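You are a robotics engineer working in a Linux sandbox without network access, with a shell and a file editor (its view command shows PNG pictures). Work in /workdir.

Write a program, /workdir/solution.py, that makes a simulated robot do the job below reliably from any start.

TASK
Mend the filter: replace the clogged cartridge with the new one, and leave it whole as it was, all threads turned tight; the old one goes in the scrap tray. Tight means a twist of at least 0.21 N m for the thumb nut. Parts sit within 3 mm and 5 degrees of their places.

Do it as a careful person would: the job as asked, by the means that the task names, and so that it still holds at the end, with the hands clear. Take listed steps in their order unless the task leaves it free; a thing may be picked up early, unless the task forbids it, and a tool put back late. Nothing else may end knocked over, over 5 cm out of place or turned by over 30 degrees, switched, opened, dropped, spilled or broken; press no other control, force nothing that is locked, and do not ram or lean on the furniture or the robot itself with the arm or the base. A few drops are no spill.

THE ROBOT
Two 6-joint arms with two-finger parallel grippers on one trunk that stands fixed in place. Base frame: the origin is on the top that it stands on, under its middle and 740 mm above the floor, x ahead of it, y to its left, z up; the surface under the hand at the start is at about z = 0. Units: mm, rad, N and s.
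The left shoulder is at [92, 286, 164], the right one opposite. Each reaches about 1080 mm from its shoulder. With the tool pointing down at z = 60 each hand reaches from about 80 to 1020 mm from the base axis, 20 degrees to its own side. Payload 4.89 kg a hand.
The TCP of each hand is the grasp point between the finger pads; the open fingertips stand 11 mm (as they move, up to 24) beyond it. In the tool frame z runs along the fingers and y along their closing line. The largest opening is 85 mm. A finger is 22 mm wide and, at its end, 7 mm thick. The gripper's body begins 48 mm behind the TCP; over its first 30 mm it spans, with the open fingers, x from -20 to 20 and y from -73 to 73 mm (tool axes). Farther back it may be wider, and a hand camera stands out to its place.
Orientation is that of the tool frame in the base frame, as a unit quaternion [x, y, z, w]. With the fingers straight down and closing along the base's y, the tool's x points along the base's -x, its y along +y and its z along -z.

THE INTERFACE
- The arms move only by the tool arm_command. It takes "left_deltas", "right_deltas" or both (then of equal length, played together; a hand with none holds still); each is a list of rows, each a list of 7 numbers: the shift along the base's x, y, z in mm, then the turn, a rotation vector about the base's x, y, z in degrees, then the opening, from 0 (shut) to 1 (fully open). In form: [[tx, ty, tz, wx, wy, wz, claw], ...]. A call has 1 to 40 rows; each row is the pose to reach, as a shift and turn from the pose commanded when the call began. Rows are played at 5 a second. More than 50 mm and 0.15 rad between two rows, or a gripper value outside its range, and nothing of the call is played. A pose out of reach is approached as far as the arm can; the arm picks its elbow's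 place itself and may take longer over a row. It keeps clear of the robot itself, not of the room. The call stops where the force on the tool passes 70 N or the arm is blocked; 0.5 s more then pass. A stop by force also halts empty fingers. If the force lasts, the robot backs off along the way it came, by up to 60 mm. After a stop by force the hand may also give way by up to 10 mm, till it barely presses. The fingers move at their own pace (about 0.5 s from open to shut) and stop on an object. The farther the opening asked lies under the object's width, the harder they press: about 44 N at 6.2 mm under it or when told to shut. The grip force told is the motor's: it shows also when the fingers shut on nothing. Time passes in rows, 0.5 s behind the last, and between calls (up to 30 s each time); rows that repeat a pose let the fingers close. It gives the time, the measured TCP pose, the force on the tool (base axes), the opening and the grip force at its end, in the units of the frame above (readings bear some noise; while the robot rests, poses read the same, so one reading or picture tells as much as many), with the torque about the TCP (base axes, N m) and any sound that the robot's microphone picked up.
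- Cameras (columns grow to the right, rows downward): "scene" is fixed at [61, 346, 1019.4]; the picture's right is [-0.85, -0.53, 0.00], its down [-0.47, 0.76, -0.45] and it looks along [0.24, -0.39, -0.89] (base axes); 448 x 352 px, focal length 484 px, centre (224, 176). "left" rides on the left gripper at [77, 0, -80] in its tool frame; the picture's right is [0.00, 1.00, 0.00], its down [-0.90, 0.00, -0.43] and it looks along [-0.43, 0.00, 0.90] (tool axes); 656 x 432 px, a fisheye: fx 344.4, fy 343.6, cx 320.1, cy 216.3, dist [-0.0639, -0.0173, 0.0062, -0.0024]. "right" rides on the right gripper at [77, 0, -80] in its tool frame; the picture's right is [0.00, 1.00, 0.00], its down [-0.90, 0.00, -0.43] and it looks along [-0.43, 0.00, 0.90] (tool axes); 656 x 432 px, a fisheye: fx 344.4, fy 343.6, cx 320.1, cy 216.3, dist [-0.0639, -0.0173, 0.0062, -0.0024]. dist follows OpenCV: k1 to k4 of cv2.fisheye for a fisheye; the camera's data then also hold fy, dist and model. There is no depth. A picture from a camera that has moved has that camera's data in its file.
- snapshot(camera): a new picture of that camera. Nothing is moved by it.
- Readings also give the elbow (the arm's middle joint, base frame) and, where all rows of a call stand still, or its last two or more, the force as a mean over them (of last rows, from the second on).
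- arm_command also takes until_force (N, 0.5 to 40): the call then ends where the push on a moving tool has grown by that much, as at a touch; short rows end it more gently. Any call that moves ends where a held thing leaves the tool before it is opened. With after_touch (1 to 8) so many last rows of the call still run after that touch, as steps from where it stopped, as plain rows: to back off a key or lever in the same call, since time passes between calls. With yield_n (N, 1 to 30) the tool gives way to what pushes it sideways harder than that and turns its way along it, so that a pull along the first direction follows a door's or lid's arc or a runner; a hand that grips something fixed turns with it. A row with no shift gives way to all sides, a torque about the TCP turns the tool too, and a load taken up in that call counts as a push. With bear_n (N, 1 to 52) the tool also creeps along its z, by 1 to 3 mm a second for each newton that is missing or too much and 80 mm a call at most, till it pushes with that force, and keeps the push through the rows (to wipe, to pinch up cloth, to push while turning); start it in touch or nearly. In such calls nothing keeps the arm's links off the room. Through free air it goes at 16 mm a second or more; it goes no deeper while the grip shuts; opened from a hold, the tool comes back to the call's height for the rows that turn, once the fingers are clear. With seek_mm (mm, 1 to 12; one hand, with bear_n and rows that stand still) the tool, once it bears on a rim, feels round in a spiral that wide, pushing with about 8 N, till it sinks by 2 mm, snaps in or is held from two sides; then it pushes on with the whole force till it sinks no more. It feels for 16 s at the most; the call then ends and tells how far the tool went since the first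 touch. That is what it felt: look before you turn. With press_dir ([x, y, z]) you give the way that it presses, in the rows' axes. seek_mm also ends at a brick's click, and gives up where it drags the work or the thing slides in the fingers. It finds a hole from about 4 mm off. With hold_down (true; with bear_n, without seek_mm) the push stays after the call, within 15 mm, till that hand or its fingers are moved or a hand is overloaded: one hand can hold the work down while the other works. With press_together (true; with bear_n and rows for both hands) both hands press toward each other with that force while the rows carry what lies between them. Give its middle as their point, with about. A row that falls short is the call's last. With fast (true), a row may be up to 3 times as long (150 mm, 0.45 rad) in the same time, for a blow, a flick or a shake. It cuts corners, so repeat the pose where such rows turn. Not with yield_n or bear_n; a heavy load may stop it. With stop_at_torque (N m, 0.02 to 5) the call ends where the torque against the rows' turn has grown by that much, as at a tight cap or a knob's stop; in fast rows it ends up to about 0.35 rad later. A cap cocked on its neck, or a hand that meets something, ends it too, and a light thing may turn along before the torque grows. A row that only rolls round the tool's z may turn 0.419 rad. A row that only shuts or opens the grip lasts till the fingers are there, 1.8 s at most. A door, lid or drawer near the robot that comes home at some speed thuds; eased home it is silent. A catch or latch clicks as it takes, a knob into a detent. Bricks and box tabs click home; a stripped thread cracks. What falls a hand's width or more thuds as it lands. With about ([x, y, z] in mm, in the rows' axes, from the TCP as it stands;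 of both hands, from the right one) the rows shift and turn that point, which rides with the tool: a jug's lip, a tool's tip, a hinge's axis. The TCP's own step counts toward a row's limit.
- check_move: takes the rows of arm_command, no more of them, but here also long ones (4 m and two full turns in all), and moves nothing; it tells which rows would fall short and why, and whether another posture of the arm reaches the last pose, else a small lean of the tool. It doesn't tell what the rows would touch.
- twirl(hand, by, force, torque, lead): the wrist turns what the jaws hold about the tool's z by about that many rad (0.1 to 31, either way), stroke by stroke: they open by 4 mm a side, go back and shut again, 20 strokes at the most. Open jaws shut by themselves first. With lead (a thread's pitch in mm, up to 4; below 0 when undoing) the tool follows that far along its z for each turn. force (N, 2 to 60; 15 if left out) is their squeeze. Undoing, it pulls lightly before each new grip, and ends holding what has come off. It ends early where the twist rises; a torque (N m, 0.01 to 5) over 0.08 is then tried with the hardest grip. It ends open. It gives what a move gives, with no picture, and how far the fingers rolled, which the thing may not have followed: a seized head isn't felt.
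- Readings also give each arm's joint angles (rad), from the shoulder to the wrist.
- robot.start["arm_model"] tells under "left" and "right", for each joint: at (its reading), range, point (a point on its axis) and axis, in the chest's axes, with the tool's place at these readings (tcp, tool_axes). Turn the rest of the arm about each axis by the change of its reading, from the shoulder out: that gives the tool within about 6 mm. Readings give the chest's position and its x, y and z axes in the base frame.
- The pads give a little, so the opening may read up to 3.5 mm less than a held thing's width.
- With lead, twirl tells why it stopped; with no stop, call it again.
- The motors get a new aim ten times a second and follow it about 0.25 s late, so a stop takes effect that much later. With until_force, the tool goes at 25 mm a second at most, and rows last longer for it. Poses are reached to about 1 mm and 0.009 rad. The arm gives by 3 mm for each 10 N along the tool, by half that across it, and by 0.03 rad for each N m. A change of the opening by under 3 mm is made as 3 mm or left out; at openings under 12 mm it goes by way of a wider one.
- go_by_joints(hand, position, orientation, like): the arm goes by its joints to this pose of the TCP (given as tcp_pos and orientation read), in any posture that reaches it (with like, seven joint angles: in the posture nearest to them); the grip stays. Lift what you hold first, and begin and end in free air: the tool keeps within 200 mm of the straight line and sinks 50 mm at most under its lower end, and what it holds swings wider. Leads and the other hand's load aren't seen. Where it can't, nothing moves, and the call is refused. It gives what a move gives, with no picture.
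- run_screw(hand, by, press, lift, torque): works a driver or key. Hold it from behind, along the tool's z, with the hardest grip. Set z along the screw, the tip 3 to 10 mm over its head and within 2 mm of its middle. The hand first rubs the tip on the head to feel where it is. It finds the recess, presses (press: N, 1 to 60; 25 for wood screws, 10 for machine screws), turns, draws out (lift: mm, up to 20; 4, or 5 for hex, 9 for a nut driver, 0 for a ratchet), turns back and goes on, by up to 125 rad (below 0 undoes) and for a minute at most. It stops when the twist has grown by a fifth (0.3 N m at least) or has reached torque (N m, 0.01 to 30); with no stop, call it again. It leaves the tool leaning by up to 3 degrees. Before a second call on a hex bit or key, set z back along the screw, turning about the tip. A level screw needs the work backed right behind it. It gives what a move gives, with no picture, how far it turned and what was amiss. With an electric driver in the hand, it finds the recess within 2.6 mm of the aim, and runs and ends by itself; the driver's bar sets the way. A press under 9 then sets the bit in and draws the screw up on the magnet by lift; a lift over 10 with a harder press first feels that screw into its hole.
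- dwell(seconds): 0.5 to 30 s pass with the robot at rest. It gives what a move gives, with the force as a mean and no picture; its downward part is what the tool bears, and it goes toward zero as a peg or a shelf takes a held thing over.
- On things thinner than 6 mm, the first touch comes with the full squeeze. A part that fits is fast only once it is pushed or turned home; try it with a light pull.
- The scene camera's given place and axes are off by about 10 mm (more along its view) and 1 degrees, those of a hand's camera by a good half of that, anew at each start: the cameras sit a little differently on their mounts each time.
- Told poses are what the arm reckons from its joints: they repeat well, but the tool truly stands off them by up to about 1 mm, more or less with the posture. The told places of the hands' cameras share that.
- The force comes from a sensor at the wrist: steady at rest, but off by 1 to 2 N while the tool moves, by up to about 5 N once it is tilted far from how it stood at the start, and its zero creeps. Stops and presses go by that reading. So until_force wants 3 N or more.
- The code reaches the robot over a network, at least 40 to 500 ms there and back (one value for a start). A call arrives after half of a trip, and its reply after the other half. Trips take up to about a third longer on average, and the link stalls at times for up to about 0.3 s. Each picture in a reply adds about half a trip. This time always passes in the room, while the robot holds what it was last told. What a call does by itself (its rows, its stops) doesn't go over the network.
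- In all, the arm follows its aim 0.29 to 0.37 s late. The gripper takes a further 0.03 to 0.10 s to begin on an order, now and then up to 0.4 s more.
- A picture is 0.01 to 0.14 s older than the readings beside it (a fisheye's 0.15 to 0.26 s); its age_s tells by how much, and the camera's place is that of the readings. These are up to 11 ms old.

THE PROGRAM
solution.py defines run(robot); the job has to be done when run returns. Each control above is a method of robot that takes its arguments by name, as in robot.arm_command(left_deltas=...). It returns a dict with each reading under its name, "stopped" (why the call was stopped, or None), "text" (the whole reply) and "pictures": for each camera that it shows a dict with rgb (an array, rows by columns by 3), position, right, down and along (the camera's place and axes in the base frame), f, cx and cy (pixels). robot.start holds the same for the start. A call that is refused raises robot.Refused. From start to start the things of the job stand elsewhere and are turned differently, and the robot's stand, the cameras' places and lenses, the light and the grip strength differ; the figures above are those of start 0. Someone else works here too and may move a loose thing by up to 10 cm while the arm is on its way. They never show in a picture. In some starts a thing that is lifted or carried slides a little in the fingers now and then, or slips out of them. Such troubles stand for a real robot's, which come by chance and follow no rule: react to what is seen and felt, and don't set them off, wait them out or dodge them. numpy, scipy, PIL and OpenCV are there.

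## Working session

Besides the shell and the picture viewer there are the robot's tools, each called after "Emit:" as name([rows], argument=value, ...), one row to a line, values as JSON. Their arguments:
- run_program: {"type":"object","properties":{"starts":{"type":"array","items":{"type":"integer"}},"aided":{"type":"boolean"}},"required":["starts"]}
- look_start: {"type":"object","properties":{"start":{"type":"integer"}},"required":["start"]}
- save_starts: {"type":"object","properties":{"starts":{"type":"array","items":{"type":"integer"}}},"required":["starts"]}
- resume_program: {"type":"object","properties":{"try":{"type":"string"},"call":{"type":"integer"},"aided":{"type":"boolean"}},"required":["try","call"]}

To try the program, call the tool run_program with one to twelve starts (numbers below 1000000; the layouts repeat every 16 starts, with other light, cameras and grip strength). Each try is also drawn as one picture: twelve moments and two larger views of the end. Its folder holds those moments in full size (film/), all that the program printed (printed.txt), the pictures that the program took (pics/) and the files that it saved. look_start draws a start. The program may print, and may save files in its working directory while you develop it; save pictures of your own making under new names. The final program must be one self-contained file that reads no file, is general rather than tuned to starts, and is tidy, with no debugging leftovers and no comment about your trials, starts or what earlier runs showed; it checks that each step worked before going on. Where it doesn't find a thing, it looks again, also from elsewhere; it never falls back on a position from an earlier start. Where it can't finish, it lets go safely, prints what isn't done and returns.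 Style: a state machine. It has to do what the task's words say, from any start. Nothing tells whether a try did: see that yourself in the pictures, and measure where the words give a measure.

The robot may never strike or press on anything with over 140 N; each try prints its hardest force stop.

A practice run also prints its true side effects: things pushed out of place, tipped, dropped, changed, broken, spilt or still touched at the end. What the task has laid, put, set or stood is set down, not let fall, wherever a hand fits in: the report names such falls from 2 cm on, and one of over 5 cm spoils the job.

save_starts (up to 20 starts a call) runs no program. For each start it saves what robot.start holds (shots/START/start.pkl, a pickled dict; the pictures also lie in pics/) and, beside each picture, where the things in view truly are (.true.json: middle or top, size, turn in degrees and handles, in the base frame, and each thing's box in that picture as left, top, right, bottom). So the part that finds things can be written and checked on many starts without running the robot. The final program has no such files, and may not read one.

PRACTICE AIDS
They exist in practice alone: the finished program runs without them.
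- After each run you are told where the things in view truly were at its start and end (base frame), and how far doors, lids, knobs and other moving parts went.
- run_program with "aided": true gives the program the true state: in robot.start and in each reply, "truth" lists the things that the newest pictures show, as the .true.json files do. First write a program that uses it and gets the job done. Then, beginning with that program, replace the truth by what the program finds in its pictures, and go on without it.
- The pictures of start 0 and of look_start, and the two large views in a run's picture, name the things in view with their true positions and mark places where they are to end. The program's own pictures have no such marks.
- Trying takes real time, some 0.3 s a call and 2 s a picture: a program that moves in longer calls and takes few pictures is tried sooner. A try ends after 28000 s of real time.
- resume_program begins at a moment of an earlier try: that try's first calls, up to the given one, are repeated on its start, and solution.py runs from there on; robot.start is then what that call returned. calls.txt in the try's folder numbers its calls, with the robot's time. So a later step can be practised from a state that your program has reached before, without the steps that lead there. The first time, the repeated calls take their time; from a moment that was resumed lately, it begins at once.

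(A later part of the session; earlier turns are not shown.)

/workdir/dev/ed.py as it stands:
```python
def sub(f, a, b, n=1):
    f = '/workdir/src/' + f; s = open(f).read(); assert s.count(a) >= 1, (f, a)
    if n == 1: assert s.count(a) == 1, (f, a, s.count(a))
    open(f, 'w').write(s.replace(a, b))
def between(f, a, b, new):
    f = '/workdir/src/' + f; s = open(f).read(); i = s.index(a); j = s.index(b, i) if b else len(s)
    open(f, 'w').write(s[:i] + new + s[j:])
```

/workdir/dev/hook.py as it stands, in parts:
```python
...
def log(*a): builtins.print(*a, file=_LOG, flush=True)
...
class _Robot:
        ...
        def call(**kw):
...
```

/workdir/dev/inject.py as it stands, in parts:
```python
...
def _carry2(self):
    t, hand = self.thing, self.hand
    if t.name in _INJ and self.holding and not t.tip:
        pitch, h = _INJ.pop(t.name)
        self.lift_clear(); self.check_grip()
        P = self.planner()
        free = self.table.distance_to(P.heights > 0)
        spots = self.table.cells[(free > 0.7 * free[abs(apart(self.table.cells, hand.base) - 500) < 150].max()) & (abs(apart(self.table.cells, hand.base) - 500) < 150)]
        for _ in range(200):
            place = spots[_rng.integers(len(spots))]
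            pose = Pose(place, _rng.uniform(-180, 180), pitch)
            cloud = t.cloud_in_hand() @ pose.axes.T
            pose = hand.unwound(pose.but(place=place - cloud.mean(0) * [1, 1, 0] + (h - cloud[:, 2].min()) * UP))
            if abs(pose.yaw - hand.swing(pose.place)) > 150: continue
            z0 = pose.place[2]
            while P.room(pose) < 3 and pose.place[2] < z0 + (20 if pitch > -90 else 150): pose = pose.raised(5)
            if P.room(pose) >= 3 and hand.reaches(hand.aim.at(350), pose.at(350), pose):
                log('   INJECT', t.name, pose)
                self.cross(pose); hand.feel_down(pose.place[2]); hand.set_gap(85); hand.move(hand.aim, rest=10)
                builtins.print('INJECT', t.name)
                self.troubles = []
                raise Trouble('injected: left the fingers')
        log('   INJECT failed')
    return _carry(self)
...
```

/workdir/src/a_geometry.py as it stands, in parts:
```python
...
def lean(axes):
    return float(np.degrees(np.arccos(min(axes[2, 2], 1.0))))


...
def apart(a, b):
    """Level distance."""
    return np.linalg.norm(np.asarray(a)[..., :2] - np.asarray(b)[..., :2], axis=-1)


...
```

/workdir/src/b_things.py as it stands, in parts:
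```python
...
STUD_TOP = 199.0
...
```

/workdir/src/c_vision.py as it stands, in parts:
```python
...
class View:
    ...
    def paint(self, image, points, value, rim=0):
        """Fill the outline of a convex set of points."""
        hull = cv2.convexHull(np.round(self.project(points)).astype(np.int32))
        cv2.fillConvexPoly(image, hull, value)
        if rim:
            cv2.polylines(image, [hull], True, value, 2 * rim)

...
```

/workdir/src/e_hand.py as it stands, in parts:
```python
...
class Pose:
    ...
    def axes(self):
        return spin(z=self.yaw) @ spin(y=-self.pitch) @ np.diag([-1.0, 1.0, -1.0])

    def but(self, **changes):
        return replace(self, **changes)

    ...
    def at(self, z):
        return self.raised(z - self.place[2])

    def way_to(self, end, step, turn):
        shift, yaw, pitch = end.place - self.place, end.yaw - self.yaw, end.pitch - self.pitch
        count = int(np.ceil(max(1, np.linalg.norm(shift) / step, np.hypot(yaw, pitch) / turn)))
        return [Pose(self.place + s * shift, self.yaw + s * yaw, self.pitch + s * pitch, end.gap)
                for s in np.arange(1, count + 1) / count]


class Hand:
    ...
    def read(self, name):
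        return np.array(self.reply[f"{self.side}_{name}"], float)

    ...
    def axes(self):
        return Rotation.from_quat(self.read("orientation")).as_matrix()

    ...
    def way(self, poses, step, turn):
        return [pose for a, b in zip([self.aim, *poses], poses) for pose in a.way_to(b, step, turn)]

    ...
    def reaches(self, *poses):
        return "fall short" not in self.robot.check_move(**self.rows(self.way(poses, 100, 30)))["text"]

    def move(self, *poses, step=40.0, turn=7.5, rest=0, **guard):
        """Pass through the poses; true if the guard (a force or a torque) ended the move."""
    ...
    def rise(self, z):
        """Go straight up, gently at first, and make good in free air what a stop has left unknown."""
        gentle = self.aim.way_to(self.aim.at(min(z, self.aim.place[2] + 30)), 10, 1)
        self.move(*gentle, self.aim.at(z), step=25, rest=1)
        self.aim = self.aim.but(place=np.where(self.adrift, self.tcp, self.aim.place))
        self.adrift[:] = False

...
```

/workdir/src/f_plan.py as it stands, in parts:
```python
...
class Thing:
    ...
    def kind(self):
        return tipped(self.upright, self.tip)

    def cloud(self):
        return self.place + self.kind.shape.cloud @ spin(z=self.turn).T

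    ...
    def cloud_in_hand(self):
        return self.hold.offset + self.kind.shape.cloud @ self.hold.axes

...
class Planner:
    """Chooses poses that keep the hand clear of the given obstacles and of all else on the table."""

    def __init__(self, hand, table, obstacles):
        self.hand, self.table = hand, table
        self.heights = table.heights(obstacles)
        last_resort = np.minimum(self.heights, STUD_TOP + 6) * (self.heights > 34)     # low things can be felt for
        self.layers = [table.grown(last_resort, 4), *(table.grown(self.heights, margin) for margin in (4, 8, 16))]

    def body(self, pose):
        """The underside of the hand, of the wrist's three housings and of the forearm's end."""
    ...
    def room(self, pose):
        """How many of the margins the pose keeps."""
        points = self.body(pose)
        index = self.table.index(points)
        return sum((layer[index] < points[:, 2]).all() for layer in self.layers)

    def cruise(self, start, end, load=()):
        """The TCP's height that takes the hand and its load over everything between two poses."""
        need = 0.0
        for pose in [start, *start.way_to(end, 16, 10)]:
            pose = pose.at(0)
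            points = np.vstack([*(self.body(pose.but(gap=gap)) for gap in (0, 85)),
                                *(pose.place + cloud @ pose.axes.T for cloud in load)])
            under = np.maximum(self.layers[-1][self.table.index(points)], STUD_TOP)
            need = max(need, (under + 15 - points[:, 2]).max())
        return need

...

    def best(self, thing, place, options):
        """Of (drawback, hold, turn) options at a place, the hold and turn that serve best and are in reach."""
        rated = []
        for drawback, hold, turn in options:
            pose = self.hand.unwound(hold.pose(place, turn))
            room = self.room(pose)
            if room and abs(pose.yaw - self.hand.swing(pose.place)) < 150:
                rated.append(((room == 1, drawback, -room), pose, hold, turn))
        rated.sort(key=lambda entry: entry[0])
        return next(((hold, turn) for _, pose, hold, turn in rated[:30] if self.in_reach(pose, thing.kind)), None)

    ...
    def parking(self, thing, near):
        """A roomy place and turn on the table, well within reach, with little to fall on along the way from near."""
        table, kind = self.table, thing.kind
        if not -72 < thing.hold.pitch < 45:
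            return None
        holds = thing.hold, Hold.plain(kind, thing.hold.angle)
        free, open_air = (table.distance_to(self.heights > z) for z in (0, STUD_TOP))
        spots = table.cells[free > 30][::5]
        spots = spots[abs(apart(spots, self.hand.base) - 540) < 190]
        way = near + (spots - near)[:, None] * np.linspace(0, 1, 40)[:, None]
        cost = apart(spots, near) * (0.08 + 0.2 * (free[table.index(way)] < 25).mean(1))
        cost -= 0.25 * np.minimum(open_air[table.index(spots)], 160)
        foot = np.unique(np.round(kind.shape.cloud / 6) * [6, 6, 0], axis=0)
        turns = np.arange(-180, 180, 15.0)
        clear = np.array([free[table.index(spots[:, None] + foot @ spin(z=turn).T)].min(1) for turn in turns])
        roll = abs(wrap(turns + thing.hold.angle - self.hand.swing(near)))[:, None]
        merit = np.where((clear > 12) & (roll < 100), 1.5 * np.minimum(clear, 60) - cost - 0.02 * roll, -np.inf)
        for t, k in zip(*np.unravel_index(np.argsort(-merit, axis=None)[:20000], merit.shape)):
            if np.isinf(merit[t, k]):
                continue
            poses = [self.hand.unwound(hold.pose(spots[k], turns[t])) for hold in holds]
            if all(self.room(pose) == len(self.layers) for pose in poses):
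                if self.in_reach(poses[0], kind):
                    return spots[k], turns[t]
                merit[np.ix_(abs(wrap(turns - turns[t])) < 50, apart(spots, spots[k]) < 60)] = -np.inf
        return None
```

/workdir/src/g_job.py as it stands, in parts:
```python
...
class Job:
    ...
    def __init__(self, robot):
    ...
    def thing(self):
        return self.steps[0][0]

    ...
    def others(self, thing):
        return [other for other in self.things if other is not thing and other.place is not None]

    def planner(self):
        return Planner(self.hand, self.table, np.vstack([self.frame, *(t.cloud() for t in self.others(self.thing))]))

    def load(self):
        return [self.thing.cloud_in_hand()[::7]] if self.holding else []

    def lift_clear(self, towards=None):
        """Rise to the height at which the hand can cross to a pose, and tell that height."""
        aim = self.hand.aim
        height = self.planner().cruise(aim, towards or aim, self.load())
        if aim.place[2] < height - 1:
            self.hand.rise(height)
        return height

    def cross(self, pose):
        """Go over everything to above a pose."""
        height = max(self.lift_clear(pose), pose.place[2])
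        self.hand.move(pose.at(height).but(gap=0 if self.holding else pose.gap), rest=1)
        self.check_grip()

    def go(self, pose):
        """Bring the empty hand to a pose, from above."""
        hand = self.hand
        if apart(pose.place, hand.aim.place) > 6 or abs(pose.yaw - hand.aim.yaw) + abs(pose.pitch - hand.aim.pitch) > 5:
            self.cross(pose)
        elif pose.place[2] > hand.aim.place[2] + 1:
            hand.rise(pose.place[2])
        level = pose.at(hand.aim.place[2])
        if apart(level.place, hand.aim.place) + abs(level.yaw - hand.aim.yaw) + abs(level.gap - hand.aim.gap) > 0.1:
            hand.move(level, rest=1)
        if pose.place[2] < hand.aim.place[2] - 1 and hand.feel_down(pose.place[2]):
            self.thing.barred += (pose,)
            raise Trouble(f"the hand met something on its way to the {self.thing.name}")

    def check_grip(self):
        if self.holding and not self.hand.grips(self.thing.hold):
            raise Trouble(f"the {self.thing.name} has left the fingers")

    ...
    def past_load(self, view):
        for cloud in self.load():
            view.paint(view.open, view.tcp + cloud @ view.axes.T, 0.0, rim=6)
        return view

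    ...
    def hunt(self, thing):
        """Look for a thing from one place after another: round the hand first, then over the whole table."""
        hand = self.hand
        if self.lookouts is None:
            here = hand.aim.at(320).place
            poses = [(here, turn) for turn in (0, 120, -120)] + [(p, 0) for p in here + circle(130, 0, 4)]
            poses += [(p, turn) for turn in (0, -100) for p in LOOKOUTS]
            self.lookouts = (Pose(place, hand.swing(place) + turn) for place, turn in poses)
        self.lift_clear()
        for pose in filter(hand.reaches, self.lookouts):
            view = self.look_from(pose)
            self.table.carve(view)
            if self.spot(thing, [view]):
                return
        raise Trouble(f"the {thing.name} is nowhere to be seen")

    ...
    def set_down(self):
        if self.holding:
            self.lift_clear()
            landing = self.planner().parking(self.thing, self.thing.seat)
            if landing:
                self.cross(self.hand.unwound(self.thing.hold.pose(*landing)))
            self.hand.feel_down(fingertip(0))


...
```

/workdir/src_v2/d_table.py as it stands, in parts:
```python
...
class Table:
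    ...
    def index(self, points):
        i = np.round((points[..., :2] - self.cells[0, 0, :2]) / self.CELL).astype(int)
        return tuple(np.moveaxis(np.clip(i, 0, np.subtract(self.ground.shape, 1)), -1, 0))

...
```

View /workdir/runs/017_start2/film.png

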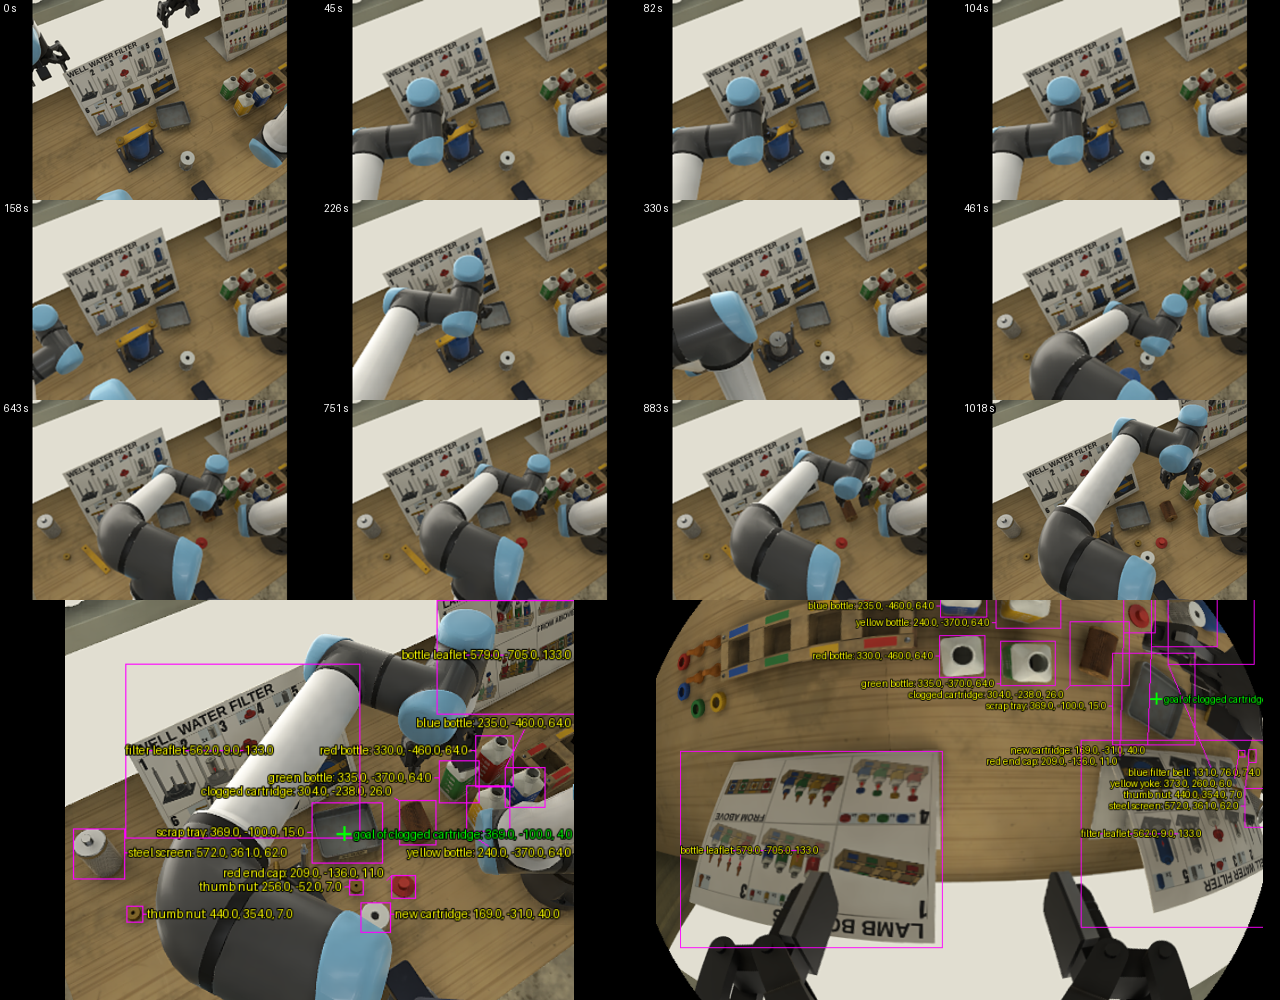

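```bash
cd /workdir/dev && cat > /tmp/e3.py <<'EOF'
import sys; sys.path.insert(0, '/workdir/dev')
from ed import *
F = 'f_plan.py'; G = 'g_job.py'; E = 'e_hand.py'
between(F, '    def cruise(self', '    def best(self', '''    def route(self, end):
        """The way over everything to above a pose: straight up, across with the hand upright, and into its lean."""
        start = self.hand.aim
        route = [start, start.but(pitch=0), end.but(pitch=0), end]
        height = 0.0
        for pose in (p.at(0) for a, b in zip(route, route[1:]) for p in (a, *a.way_to(b, 16, 10))):
            points = np.vstack([*(self.body(pose.but(gap=gap)) for gap in (0, 85)), pose.place + self.load @ pose.axes.T])
            under = np.maximum(self.layers[-1][self.table.index(points)], STUD_TOP)
            height = max(height, (under + 15 - points[:, 2]).max())
        start_height, end_height = (max(height, pose.place[2]) for pose in (start, end))
        return [pose.at(z) for pose, z in zip(route, (start_height, start_height, end_height, end_height))]

    def in_reach(self, pose):
        return self.hand.reaches(*self.route(pose), pose)

''')
sub(F, "self.in_reach(pose, thing.kind)", "self.in_reach(pose)")
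sub(F, "if self.in_reach(poses[0], kind):", "if all(map(self.in_reach, poses[:2 if kind.tip else 1])):")
sub(F, '''    def __init__(self, hand, table, obstacles):
        self.hand, self.table = hand, table
''', '''    def __init__(self, hand, table, obstacles, load):
        self.hand, self.table, self.load = hand, table, load
''')
sub(F, '"""Chooses poses that keep the hand clear of the given obstacles and of all else on the table."""', '"""Chooses poses that keep the hand and its load clear of the given obstacles and of all else on the table."""')
between(G, '    def planner(self)', '    def go(self', '''    def planner(self):
        obstacles = np.vstack([self.frame, *(other.cloud() for other in self.others(self.thing))])
        return Planner(self.hand, self.table, obstacles, self.load())

    def load(self):
        return self.thing.cloud_in_hand()[::7] if self.holding else np.zeros((0, 3))

    def lift_clear(self, towards=None):
        """Rise to the height at which the hand can cross to a pose, and tell the rest of the way."""
        top, *rest = self.planner().route(towards or self.hand.aim)
        if top.place[2] > self.hand.aim.place[2] + 1:
            self.hand.rise(top.place[2])
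        return rest

    def cross(self, pose):
        """Go over everything to above a pose."""
        self.hand.move(*(p.but(gap=0 if self.holding else pose.gap) for p in self.lift_clear(pose)), rest=1)
        self.check_grip()

''')
sub(G, '''        for cloud in self.load():
            view.paint(view.open, view.tcp + cloud @ view.axes.T, 0.0, rim=6)
''', '''        if self.holding:
            view.paint(view.open, view.tcp + self.load() @ view.axes.T, 0.0, rim=6)
''')
sub(G, "        for pose in filter(hand.reaches, self.lookouts):", "        for pose in (pose for pose in self.lookouts if self.planner().in_reach(pose)):")
sub(G, "        self.lift_clear()\n        for pose in (pose", "        for pose in (pose")
EOF
python3 /tmp/e3.py
python3 - <<'EOF'
s = open('/workdir/dev/inject.py').read()
a = s.index("        spots = self.table.cells[(free"); b = s.index("        for _ in range(200)")
s = s[:a] + "        ok = (abs(apart(self.table.cells, hand.base) - 500) < 150) & (self.table.cells[..., 0] > 230) & (self.table.cells[..., 0] < 560)\n        spots = self.table.cells[(free > 0.5 * free[ok].max()) & ok]\n" + s[b:]
s = s.replace("hand.reaches(hand.aim.at(350), pose.at(350), pose)", "P.in_reach(pose)").replace("P.room(pose) < 3", "P.room(pose) < 2").replace("P.room(pose) >= 3", "P.room(pose) >= 2").replace("range(200)", "range(600)")
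open('/workdir/dev/inject.py', 'w').write(s)
EOF
./build.sh dev dev/inject.py
```

```text
1440 solution.py
```

View /workdir/pics/v.png

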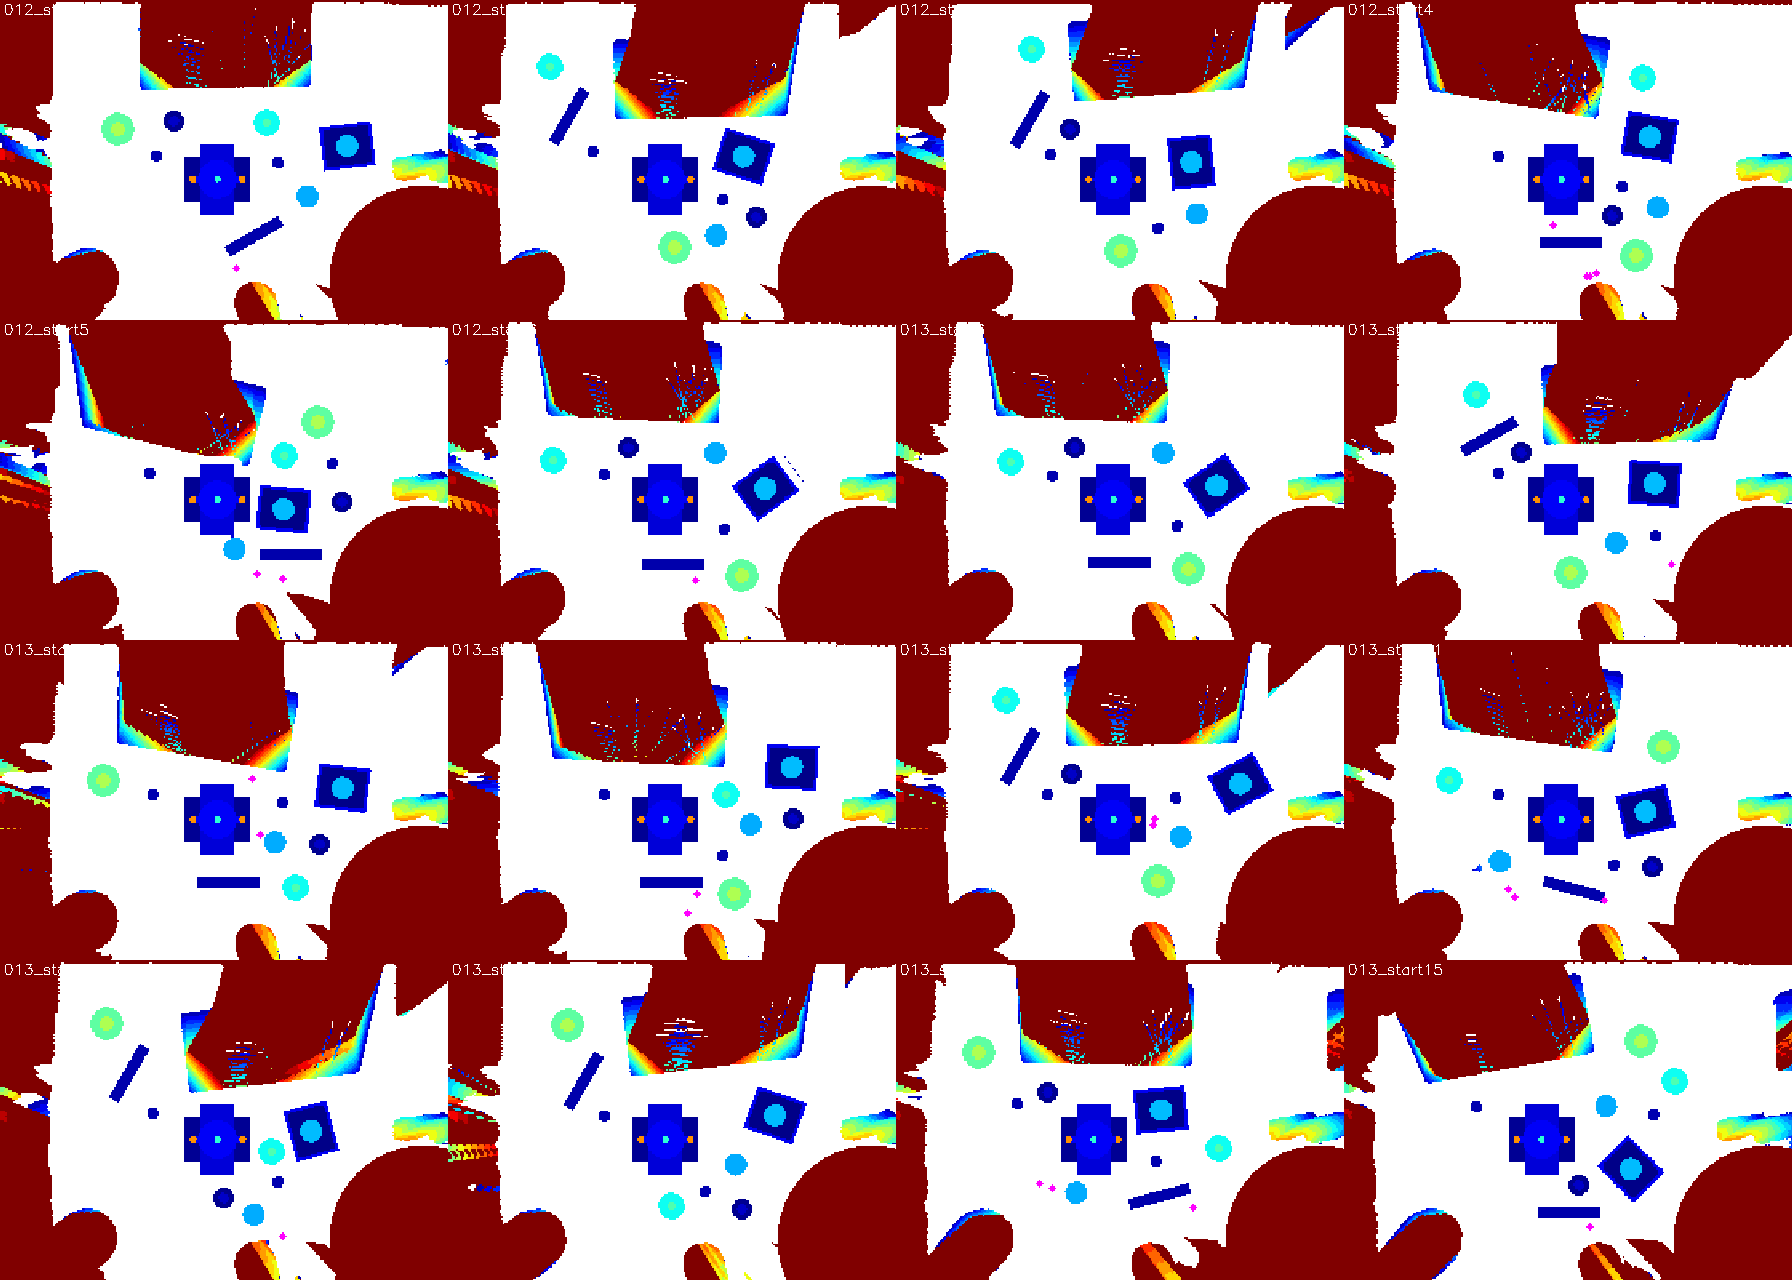

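Emit:
run_program(starts=[2,7,13], aided=true)

```text
start 2: the program ran to its end; ended at 638 s after 269 calls; force stops 0; side effects: none; picture: runs/018_start2/film.png
truly, at the start (base frame, mm): new cartridge middle [169.0, -31.0, 40.0], turned 118.0 degrees; blue filter bell middle [310.0, 95.0, 98.0], turned -90.0 degrees; yellow yoke middle [310.0, 95.0, 179.0], turned -90.0 degrees; thumb nut middle [310.0, 157.0, 191.0], turned -90.0 degrees; thumb nut middle [310.0, 33.0, 191.0], turned -90.0 degrees; scrap tray top [369.0, -100.0, 4.0], turned -108.0 degrees; filter leaflet middle [562.0, 9.0, 133.0], turned -89.0 degrees; green bottle middle [335.0, -370.0, 64.0], turned -87.0 degrees; scrap tray middle [369.0, -100.0, 15.0], turned -108.0 degrees
truly, at the end (base frame, mm): new cartridge middle [169.0, -31.0, 40.0], turned 118.0 degrees; red end cap middle [310.0, 95.0, 115.0], turned -90.0 degrees; steel screen middle [408.0, 13.0, 35.0], turned 159.0 degrees; blue filter bell middle [128.0, 76.0, 74.0], turned 135.0 degrees; yellow yoke middle [524.0, 328.0, 6.0], turned -30.0 degrees; thumb nut middle [415.0, 268.0, 7.0], turned -101.0 degrees; thumb nut middle [253.0, -73.0, 7.0], turned -112.0 degrees; clogged cartridge middle [310.0, 95.0, 64.0], turned -90.0 degrees; scrap tray top [368.0, -101.0, 4.0], turned -108.0 degrees; scrap tray middle [368.0, -101.0, 15.0], turned -108.0 degrees; filter leaflet middle [562.0, 9.0, 133.0], turned -89.0 degrees; green bottle middle [335.0, -370.0, 64.0], turned -87.0 degrees; yellow bottle middle [240.0, -370.0, 64.0], turned -99.0 degrees; red bottle middle [330.0, -460.0, 64.0], turned -84.0 degrees; blue bottle middle [235.0, -460.0, 64.0], turned -94.0 degrees; bottle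 leaflet middle [579.0, -705.0, 133.0], turned -90.0 degrees
INJECT left thumb nut
INJECT screen
.. screen make_room -> SEARCH
.. screen make_room -> SEARCH
.. screen make_room -> SEARCH
.. screen make_room -> SEARCH
.. screen make_room -> SEARCH
.. screen make_room -> SEARCH
.. screen make_room -> SEARCH
.. screen make_room -> SEARCH
.. screen make_room -> SEARCH
.. screen make_room -> SEARCH
T screen TABLE search the screen is nowhere to be seen [ 370. -130.  379.]
.. screen make_room -> SEARCH
.. screen make_room -> SEARCH
.. screen make_room -> SEARCH
.. screen make_room -> SEARCH
.. screen make_room -> SEARCH
.. screen make_room -> SEARCH
.. screen make_room -> SEARCH
.. screen make_room -> SEARCH
Stopped: no headway with the screen.
Not done: the screen isn't set aside.
Not done: the end cap isn't set aside.
Not done: the clogged cartridge isn't put in the scrap tray.
Not done: the new cartridge isn't fitted.
Not done: the end cap isn't fitted.
Not done: the screen isn't fitted.
Not done: the bell isn't fitted.
Not done: the yoke isn't fitted.
Not done: the right thumb nut isn't fitted.
Not done: the left thumb nut isn't fitted.
Not done: the right thumb nut isn't turned tight.
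Not done: the left thumb nut isn't turned tight.

start 7: the program ran to its end; ended at 854 s after 325 calls; force stops 0; side effects: none; picture: runs/018_start7/film.png
truly, at the start (base frame, mm): new cartridge middle [202.0, -41.0, 40.0], turned 13.0 degrees; blue filter bell middle [310.0, 95.0, 98.0], turned -90.0 degrees; yellow yoke middle [310.0, 95.0, 179.0], turned -90.0 degrees; thumb nut middle [310.0, 157.0, 191.0], turned -90.0 degrees; thumb nut middle [310.0, 33.0, 191.0], turned -90.0 degrees; scrap tray top [347.0, -148.0, 4.0], turned -94.0 degrees; filter leaflet middle [549.0, -71.0, 133.0], turned -89.0 degrees; scrap tray middle [347.0, -148.0, 15.0], turned -94.0 degrees; green bottle middle [335.0, -370.0, 64.0], turned -87.0 degrees
truly, at the end (base frame, mm): new cartridge middle [202.0, -41.0, 40.0], turned 13.0 degrees; red end cap middle [310.0, 95.0, 115.0], turned -90.0 degrees; steel screen middle [515.0, 476.0, 31.0], turned 126.0 degrees; blue filter bell middle [564.0, 296.0, 74.0], turned -177.0 degrees; yellow yoke middle [368.0, 248.0, 6.0], turned 0.0 degrees; thumb nut middle [433.0, 337.0, 7.0], turned -133.0 degrees; thumb nut middle [220.0, -141.0, 7.0], turned -134.0 degrees; clogged cartridge middle [310.0, 95.0, 64.0], turned -90.0 degrees; scrap tray top [347.0, -148.0, 4.0], turned -94.0 degrees; scrap tray middle [347.0, -148.0, 15.0], turned -94.0 degrees; filter leaflet middle [549.0, -71.0, 133.0], turned -89.0 degrees; green bottle middle [335.0, -370.0, 64.0], turned -87.0 degrees; yellow bottle middle [240.0, -370.0, 64.0], turned -99.0 degrees; red bottle middle [330.0, -460.0, 64.0], turned -84.0 degrees; blue bottle middle [235.0, -460.0, 64.0], turned -94.0 degrees; bottle leaflet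 middle [579.0, -705.0, 133.0], turned -90.0 degrees
INJECT left thumb nut
INJECT screen
.. screen make_room -> SEARCH
.. screen make_room -> SEARCH
.. screen make_room -> SEARCH
.. screen make_room -> SEARCH
.. screen make_room -> SEARCH
.. screen make_room -> SEARCH
.. screen make_room -> SEARCH
.. screen make_room -> SEARCH
.. screen make_room -> SEARCH
T screen TABLE search the screen is nowhere to be seen [ 364. -166.  107.]
.. screen make_room -> SEARCH
.. screen make_room -> SEARCH
.. screen make_room -> SEARCH
.. screen make_room -> SEARCH
T screen TABLE search the screen is nowhere to be seen [ 364. -166.  106.]
Stopped: no headway with the screen.
Not done: the screen isn't set aside.
Not done: the end cap isn't set aside.
Not done: the clogged cartridge isn't put in the scrap tray.
Not done: the new cartridge isn't fitted.
Not done: the end cap isn't fitted.
Not done: the screen isn't fitted.
Not done: the bell isn't fitted.
Not done: the yoke isn't fitted.
Not done: the right thumb nut isn't fitted.
Not done: the left thumb nut isn't fitted.
Not done: the right thumb nut isn't turned tight.
Not done: the left thumb nut isn't turned tight.

start 13: the program ran to its end; ended at 784 s after 366 calls; force stops 0; side effects: none; picture: runs/018_start13/film.png
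truly, at the start (base frame, mm): new cartridge middle [248.0, -81.0, 40.0], turned 156.0 degrees; blue filter bell middle [310.0, 95.0, 98.0], turned -90.0 degrees; yellow yoke middle [310.0, 95.0, 179.0], turned -90.0 degrees; thumb nut middle [310.0, 157.0, 191.0], turned -90.0 degrees; thumb nut middle [310.0, 33.0, 191.0], turned -90.0 degrees; scrap tray top [372.0, -180.0, 4.0], turned -109.0 degrees; filter leaflet middle [587.0, -17.0, 133.0], turned -83.0 degrees; scrap tray middle [372.0, -180.0, 15.0], turned -109.0 degrees; green bottle middle [335.0, -370.0, 64.0], turned -87.0 degrees
truly, at the end (base frame, mm): new cartridge middle [248.0, -81.0, 40.0], turned 156.0 degrees; steel screen middle [310.0, 95.0, 86.0], turned -90.0 degrees; blue filter bell middle [622.0, 316.0, 39.0], turned -90.0 degrees; yellow yoke middle [368.0, 248.0, 6.0], turned 0.0 degrees; thumb nut middle [439.0, 426.0, 7.0], turned -106.0 degrees; thumb nut middle [181.0, -4.0, 7.0], turned -113.0 degrees; scrap tray top [372.0, -180.0, 4.0], turned -109.0 degrees; filter leaflet middle [587.0, -24.0, 133.0], turned -83.0 degrees; red bottle middle [330.0, -460.0, 64.0], turned -84.0 degrees; green bottle middle [335.0, -370.0, 64.0], turned -87.0 degrees; blue bottle middle [235.0, -460.0, 64.0], turned -94.0 degrees; yellow bottle middle [240.0, -370.0, 64.0], turned -99.0 degrees; bottle leaflet middle [579.0, -705.0, 133.0], turned -90.0 degrees
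INJECT left thumb nut
INJECT bell
T bell TABLE grip stopped in row 10 (left hand): the arm was blocked [703. 209.  56.]
.. bell grip -> LOCATE
.. bell grip -> LOCATE
.. bell grip -> LOCATE
.. bell grip -> LOCATE
.. bell grip -> LOCATE
.. bell grip -> LOCATE
.. bell grip -> LOCATE
.. bell grip -> LOCATE
.. bell grip -> LOCATE
.. bell grip -> LOCATE
.. bell grip -> LOCATE
.. bell grip -> LOCATE
.. bell grip -> LOCATE
.. bell grip -> LOCATE
.. bell grip -> LOCATE
.. bell grip -> LOCATE
.. bell grip -> LOCATE
.. bell grip -> LOCATE
.. bell grip -> LOCATE
.. bell grip -> LOCATE
.. bell grip -> LOCATE
.. bell grip -> LOCATE
.. bell grip -> LOCATE
.. bell grip -> LOCATE
.. bell grip -> LOCATE
Stopped: no headway with the bell.
Not done: the bell isn't set aside.
Not done: the screen isn't set aside.
Not done: the end cap isn't set aside.
Not done: the clogged cartridge isn't put in the scrap tray.
Not done: the new cartridge isn't fitted.
Not done: the end cap isn't fitted.
Not done: the screen isn't fitted.
Not done: the bell isn't fitted.
Not done: the yoke isn't fitted.
Not done: the right thumb nut isn't fitted.
Not done: the left thumb nut isn't fitted.
Not done: the right thumb nut isn't turned tight.
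Not done: the left thumb nut isn't turned tight.
```

```bash
cd /workdir && cat > dev/lg.sh <<'EOF'
#!/bin/bash
# lg.sh run from-pattern nlines
grep -v '^   call.*Mz \S*  TRUE' /workdir/runs/$1/log.txt | awk -v pat="$2" '$0 ~ pat {p=1} p' | awk '/check:/{c++; last=$0; next} {if(c){print "   checks", c, substr(last,38,90); c=0}; print}' | sed -e 's/np.float64//g; s/array//g; s/  */ /g' | cut -c1-${4:-170} | head -${3:-40}
EOF
chmod +x dev/lg.sh; dev/lg.sh 018_start2 'INJECT screen' 16; echo; dev/lg.sh 018_start7 'INJECT screen' 16; echo; dev/lg.sh 018_start13 'INJECT bell' 36
```

```text
 INJECT screen Pose(place=([391.4, -51.3, 95.2]), yaw=(-103.845244121803), pitch=-62, gap=85.0)
RECOVER screen/TABLE t=413.3 call=160 aim=[391.4 -51.3 95.2] yaw=-104 pitch=-62 place=[309.8 94.8 24. ] tip=0.0 turn=60
SEARCH screen/TABLE t=417.7 call=162 aim=[391.4 -51.3 260.4] yaw=-104 pitch=-62 place=[309.8 94.8 24. ] tip=0.0 turn=60
 spot#165 screen False [309.8 94.8 24. ] tip 0.0 turn 60 TRUE [408.0, 13.0] z-12.0 tilt 86 yaw 159.0
 spot#168 screen True [416.3 45.5 0. ] tip 90 turn 74 TRUE [408.0, 13.0] z-12.0 tilt 86 yaw 159.0
LOCATE screen/TABLE t=428.6 call=168 aim=[391.4 -51.3 320. ] yaw=79 pitch=0 place=[416.3 45.5 0. ] tip=90 turn=74
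MAKE_ROOM screen/TABLE t=428.6 call=168 aim=[391.4 -51.3 320. ] yaw=79 pitch=0 place=[416.3 45.5 0. ] tip=90 turn=74
SEARCH screen/TABLE t=428.6 call=168 aim=[391.4 -51.3 320. ] yaw=79 pitch=0 place=[416.3 45.5 0. ] tip=90 turn=74
 spot#171 screen True [ 338.5 -360.6 0. ] tip 0.0 turn 74 TRUE [408.0, 13.0] z-12.0 tilt 86 yaw 159.0
LOCATE screen/TABLE t=437.8 call=171 aim=[391.4 -51.3 320. ] yaw=-161 pitch=0 place=[ 338.5 -360.6 0. ] tip=0.0 turn=74
MAKE_ROOM screen/TABLE t=437.8 call=171 aim=[391.4 -51.3 320. ] yaw=-161 pitch=0 place=[ 338.5 -360.6 0. ] tip=0.0 turn=74
SEARCH screen/TABLE t=437.8 call=171 aim=[391.4 -51.3 320. ] yaw=-161 pitch=0 place=[ 338.5 -360.6 0. ] tip=0.0 turn=74
 spot#174 screen True [ 340.4 -120.5 0. ] tip 90 turn 162 TRUE [408.0, 13.0] z-12.0 tilt 86 yaw 159.0
LOCATE screen/TABLE t=444.2 call=174 aim=[521.4 -51.3 320. ] yaw=-34 pitch=0 place=[ 340.4 -120.5 0. ] tip=90 turn=162
 fit#178 90 [ 339.8 -122. 0. ] h 161 d=[-0.6 -1.5 0. ] lean 0.0 q 0.14 tint 0.70 TRUE [408.0, 13.0] z-12.0 tilt 86 yaw 159.0
 fit#178 90 [ 339.1 -122.5 0.6] h 162 d=[-0.7 -0.5 0.6] lean 1.0 q 0.21 tint 0.70 TRUE [408.0, 13.0] z-12.0 tilt 86 yaw 159.0

 INJECT screen Pose(place=([489. , 393. , 95.2]), yaw=(-132.69776938075887), pitch=-62, gap=85.0)
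RECOVER screen/TABLE t=459.9 call=165 aim=[489. 393. 95.2] yaw=-133 pitch=-62 place=[309.8 95.1 24. ] tip=0.0 turn=60
SEARCH screen/TABLE t=464.5 call=167 aim=[489. 393. 240.7] yaw=-133 pitch=-62 place=[309.8 95.1 24. ] tip=0.0 turn=60
 spot#170 screen True [539.6 493.5 0. ] tip 90 turn 35 TRUE [515.0, 476.0] z0.0 tilt 90 yaw 126.0
LOCATE screen/TABLE t=472.1 call=170 aim=[489. 393. 320.] yaw=15 pitch=0 place=[539.6 493.5 0. ] tip=90 turn=35
MAKE_ROOM screen/TABLE t=472.1 call=170 aim=[489. 393. 320.] yaw=15 pitch=0 place=[539.6 493.5 0. ] tip=90 turn=35
SEARCH screen/TABLE t=472.1 call=170 aim=[489. 393. 320.] yaw=15 pitch=0 place=[539.6 493.5 0. ] tip=90 turn=35
 spot#173 screen True [502.8 467.5 0. ] tip 90 turn -144 TRUE [515.0, 476.0] z0.0 tilt 90 yaw 126.0
LOCATE screen/TABLE t=479.3 call=173 aim=[489. 393. 320.] yaw=135 pitch=0 place=[502.8 467.5 0. ] tip=90 turn=-144
MAKE_ROOM screen/TABLE t=479.3 call=173 aim=[489. 393. 320.] yaw=135 pitch=0 place=[502.8 467.5 0. ] tip=90 turn=-144
SEARCH screen/TABLE t=479.3 call=173 aim=[489. 393. 320.] yaw=135 pitch=0 place=[502.8 467.5 0. ] tip=90 turn=-144
 spot#176 screen True [502.8 467.2 0. ] tip 90 turn -144 TRUE [515.0, 476.0] z0.0 tilt 90 yaw 126.0
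LOCATE screen/TABLE t=489.8 call=176 aim=[489. 393. 320.] yaw=-105 pitch=0 place=[502.8 467.2 0. ] tip=90 turn=-144
MAKE_ROOM screen/TABLE t=489.8 call=176 aim=[489. 393. 320.] yaw=-105 pitch=0 place=[502.8 467.2 0. ] tip=90 turn=-144
SEARCH screen/TABLE t=489.8 call=176 aim=[489. 393. 320.] yaw=-105 pitch=0 place=[502.8 467.2 0. ] tip=90 turn=-144
 spot#179 screen True [503.1 467.3 0. ] tip 90 turn -144 TRUE [515.0, 476.0] z0.0 tilt 90 yaw 126.0

 INJECT bell Pose(place=([486.8, 304. , 126.1]), yaw=(-32.49975144537388), pitch=-62, gap=85.0)
 call 140 t 388.3 tcp [487.4, 304.0, 210.9] open 31.7 F [1.8, -4.5, -3.5] Mz -0.33 stopped in row 22 (left hand): the force on the tool changed by as much as was asked; t
 call 141 t 390.2 tcp [487.3, 304.1, 211.1] open 85.1 F [1.6, -4.5, -1.8] Mz -0.37 heard: thud TRUE [645.0, 231.0] z-15.0 tilt 90 yaw -113.0
RECOVER bell/TABLE t=393.3 call=142 aim=[486.8 304. 210.9] yaw=-32 pitch=-62 place=[309.3 94.8 24. ] tip=0.0 turn=60
SEARCH bell/TABLE t=397.0 call=144 aim=[486.8 304. 240.4] yaw=-32 pitch=-62 place=[309.3 94.8 24. ] tip=0.0 turn=60
 spot#147 bell True [695.3 210.6 0. ] tip 90 turn -23 TRUE [646.0, 232.0] z-15.0 tilt 90 yaw -113.0
LOCATE bell/TABLE t=401.4 call=147 aim=[486.8 304. 320. ] yaw=2 pitch=0 place=[695.3 210.6 0. ] tip=90 turn=-23
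 fit#151 90 [696.7 210.2 0. ] h -23 d=[ 1.4 -0.4 0. ] lean 0.0 q 0.67 tint 0.77 TRUE [646.0, 232.0] z-15.0 tilt 90 yaw -113.0
 fit#151 90 [695.7 210.9 1.3] h -23 d=[-1. 0.7 1.3] lean 0.1 q 0.85 tint 0.77 TRUE [646.0, 232.0] z-15.0 tilt 90 yaw -113.0
GRIP bell/TABLE t=412.6 call=151 aim=[695.3 210.6 110.9] yaw=-23 pitch=0 place=[696.7 210.2 0. ] tip=90 turn=-23
 call 153 t 418.2 tcp [702.7, 208.7, 56.5] open 85.1 F [-0.6, 0.1, 0.0] Mz 0.0 the left forearm leant on something, up to 80 N | hardest press of base, trunk or arm so fa
 TROUBLE stopped in row 10 (left hand): the arm was blocked (forearm on something outside); the commanded pose is now the measured one
RECOVER bell/TABLE t=418.2 call=153 aim=[702.7 208.7 56.5] yaw=-23 pitch=2 place=[696.7 210.2 0. ] tip=90 turn=-23
LOCATE bell/TABLE t=423.3 call=155 aim=[701.7 209.2 294.3] yaw=-23 pitch=2 place=[696.7 210.2 0. ] tip=90 turn=-23
 fit#159 90 [696.5 210.5 0. ] h -23 d=[-0.2 0.3 0. ] lean 0.0 q 0.70 tint 0.78 TRUE [646.0, 232.0] z-15.0 tilt 90 yaw -113.0
 fit#159 90 [695.4 211.2 1.3] h -23 d=[-1.1 0.7 1.3] lean 0.0 q 0.88 tint 0.77 TRUE [646.0, 232.0] z-15.0 tilt 90 yaw -113.0
GRIP bell/TABLE t=433.4 call=159 aim=[696.7 210.2 110.9] yaw=-23 pitch=0 place=[696.5 210.5 0. ] tip=90 turn=-23
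 fit#162 90 [696.6 210.8 0. ] h -23 d=[0.1 0.3 0. ] lean 0.0 q 0.04 tint 0.66 TRUE [648.0, 237.0] z-12.0 tilt 90 yaw -113.0
LOCATE bell/TABLE t=439.2 call=162 aim=[696.5 210.5 40.9] yaw=-23 pitch=0 place=[696.5 210.5 0. ] tip=90 turn=-23
 fit#165 90 [694.7 205.8 0. ] h -23 d=[-1.8 -4.7 0. ] lean 0.0 q 0.70 tint 0.79 TRUE [644.0, 227.0] z-16.0 tilt 90 yaw -113.0
 fit#165 90 [693.6 206.6 1.2] h -23 d=[-1.1 0.7 1.2] lean 0.0 q 0.87 tint 0.78 TRUE [644.0, 227.0] z-16.0 tilt 90 yaw -113.0
GRIP bell/TABLE t=442.1 call=165 aim=[696.5 210.5 110.9] yaw=-23 pitch=0 place=[694.7 205.8 0. ] tip=90 turn=-23
 fit#168 90 [695.2 205.3 0. ] h -23 d=[ 0.5 -0.5 0. ] lean 0.0 q 0.38 tint 0.58 TRUE [643.0, 226.0] z-16.0 tilt 90 yaw -112.0
CARRY bell/TABLE t=449.9 call=169 aim=[694.7 205.8 40.9] yaw=-23 pitch=0 place=[694.7 205.8 0. ] tip=90 turn=-23
 fit#175 90 [152.1 80.1 283.1] h -90 d=[-0.1 0. -2. ] lean 0.1 q 0.00 tint 0.56 TRUE [152.0, 140.0] z248.0 tilt 95 yaw -175.0
 fit#175 90 [152.3 80.1 283.6] h -90 d=[ 0.1 0. -1.5] lean 0.0 q 0.00 tint 0.58 TRUE [152.0, 140.0] z248.0 tilt 95 yaw -175.0
 bare 1.00
 landing (([152., 80., 0.]), (-90.0)) regrip False -> PUT_DOWN
PUT_DOWN bell/TABLE t=461.6 call=175 aim=[152. 80. 325.9] yaw=-90 pitch=0 place=[694.7 205.8 0. ] tip=90 turn=-23
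 call 177 t 475.4 tcp [152.8, 79.7, 51.1] open 77.1 F [-0.2, -0.3, -1.7] Mz 0.02 hardest press of base, trunk or arm so far: 80 N | stops so far: 1 | stopped in row 37 (l
 fit#178 90 [152.8 79.7 9.3] h -90 d=[ 0. -0. -0.9] lean 0.4 q 0.00 tint 0.59 TRUE [153.0, 140.0] z-16.0 tilt 90 yaw -180.0
 fit#178 90 [152.8 79.7 8.8] h -90 d=[ 0. 0. -1.4] lean 0.0 q 0.00 tint 0.59 TRUE [153.0, 140.0] z-16.0 tilt 90 yaw -180.0
LOCATE bell/TABLE t=477.7 call=179 aim=[152. 80. 51.1] yaw=-90 pitch=0 place=[152. 80. 0.] tip=90 turn=-90
 fit#184 90 [152.8 79.4 0. ] h -90 d=[ 0.8 -0.6 0. ] lean 0.0 q 0.38 tint 0.84 TRUE [153.0, 140.0] z-17.0 tilt 90 yaw -180.0
 fit#184 90 [152.8 80. 0.2] h -90 d=[-0. 0.6 0.2] lean 0.5 q 0.51 tint 0.84 TRUE [153.0, 140.0] z-17.0 tilt 90 yaw -180.0
GRIP bell/TABLE t=494.6 call=184 aim=[152. 78.9 110.6] yaw=90 pitch=30 place=[152.8 79.4 0. ] tip=90 turn=-90
```

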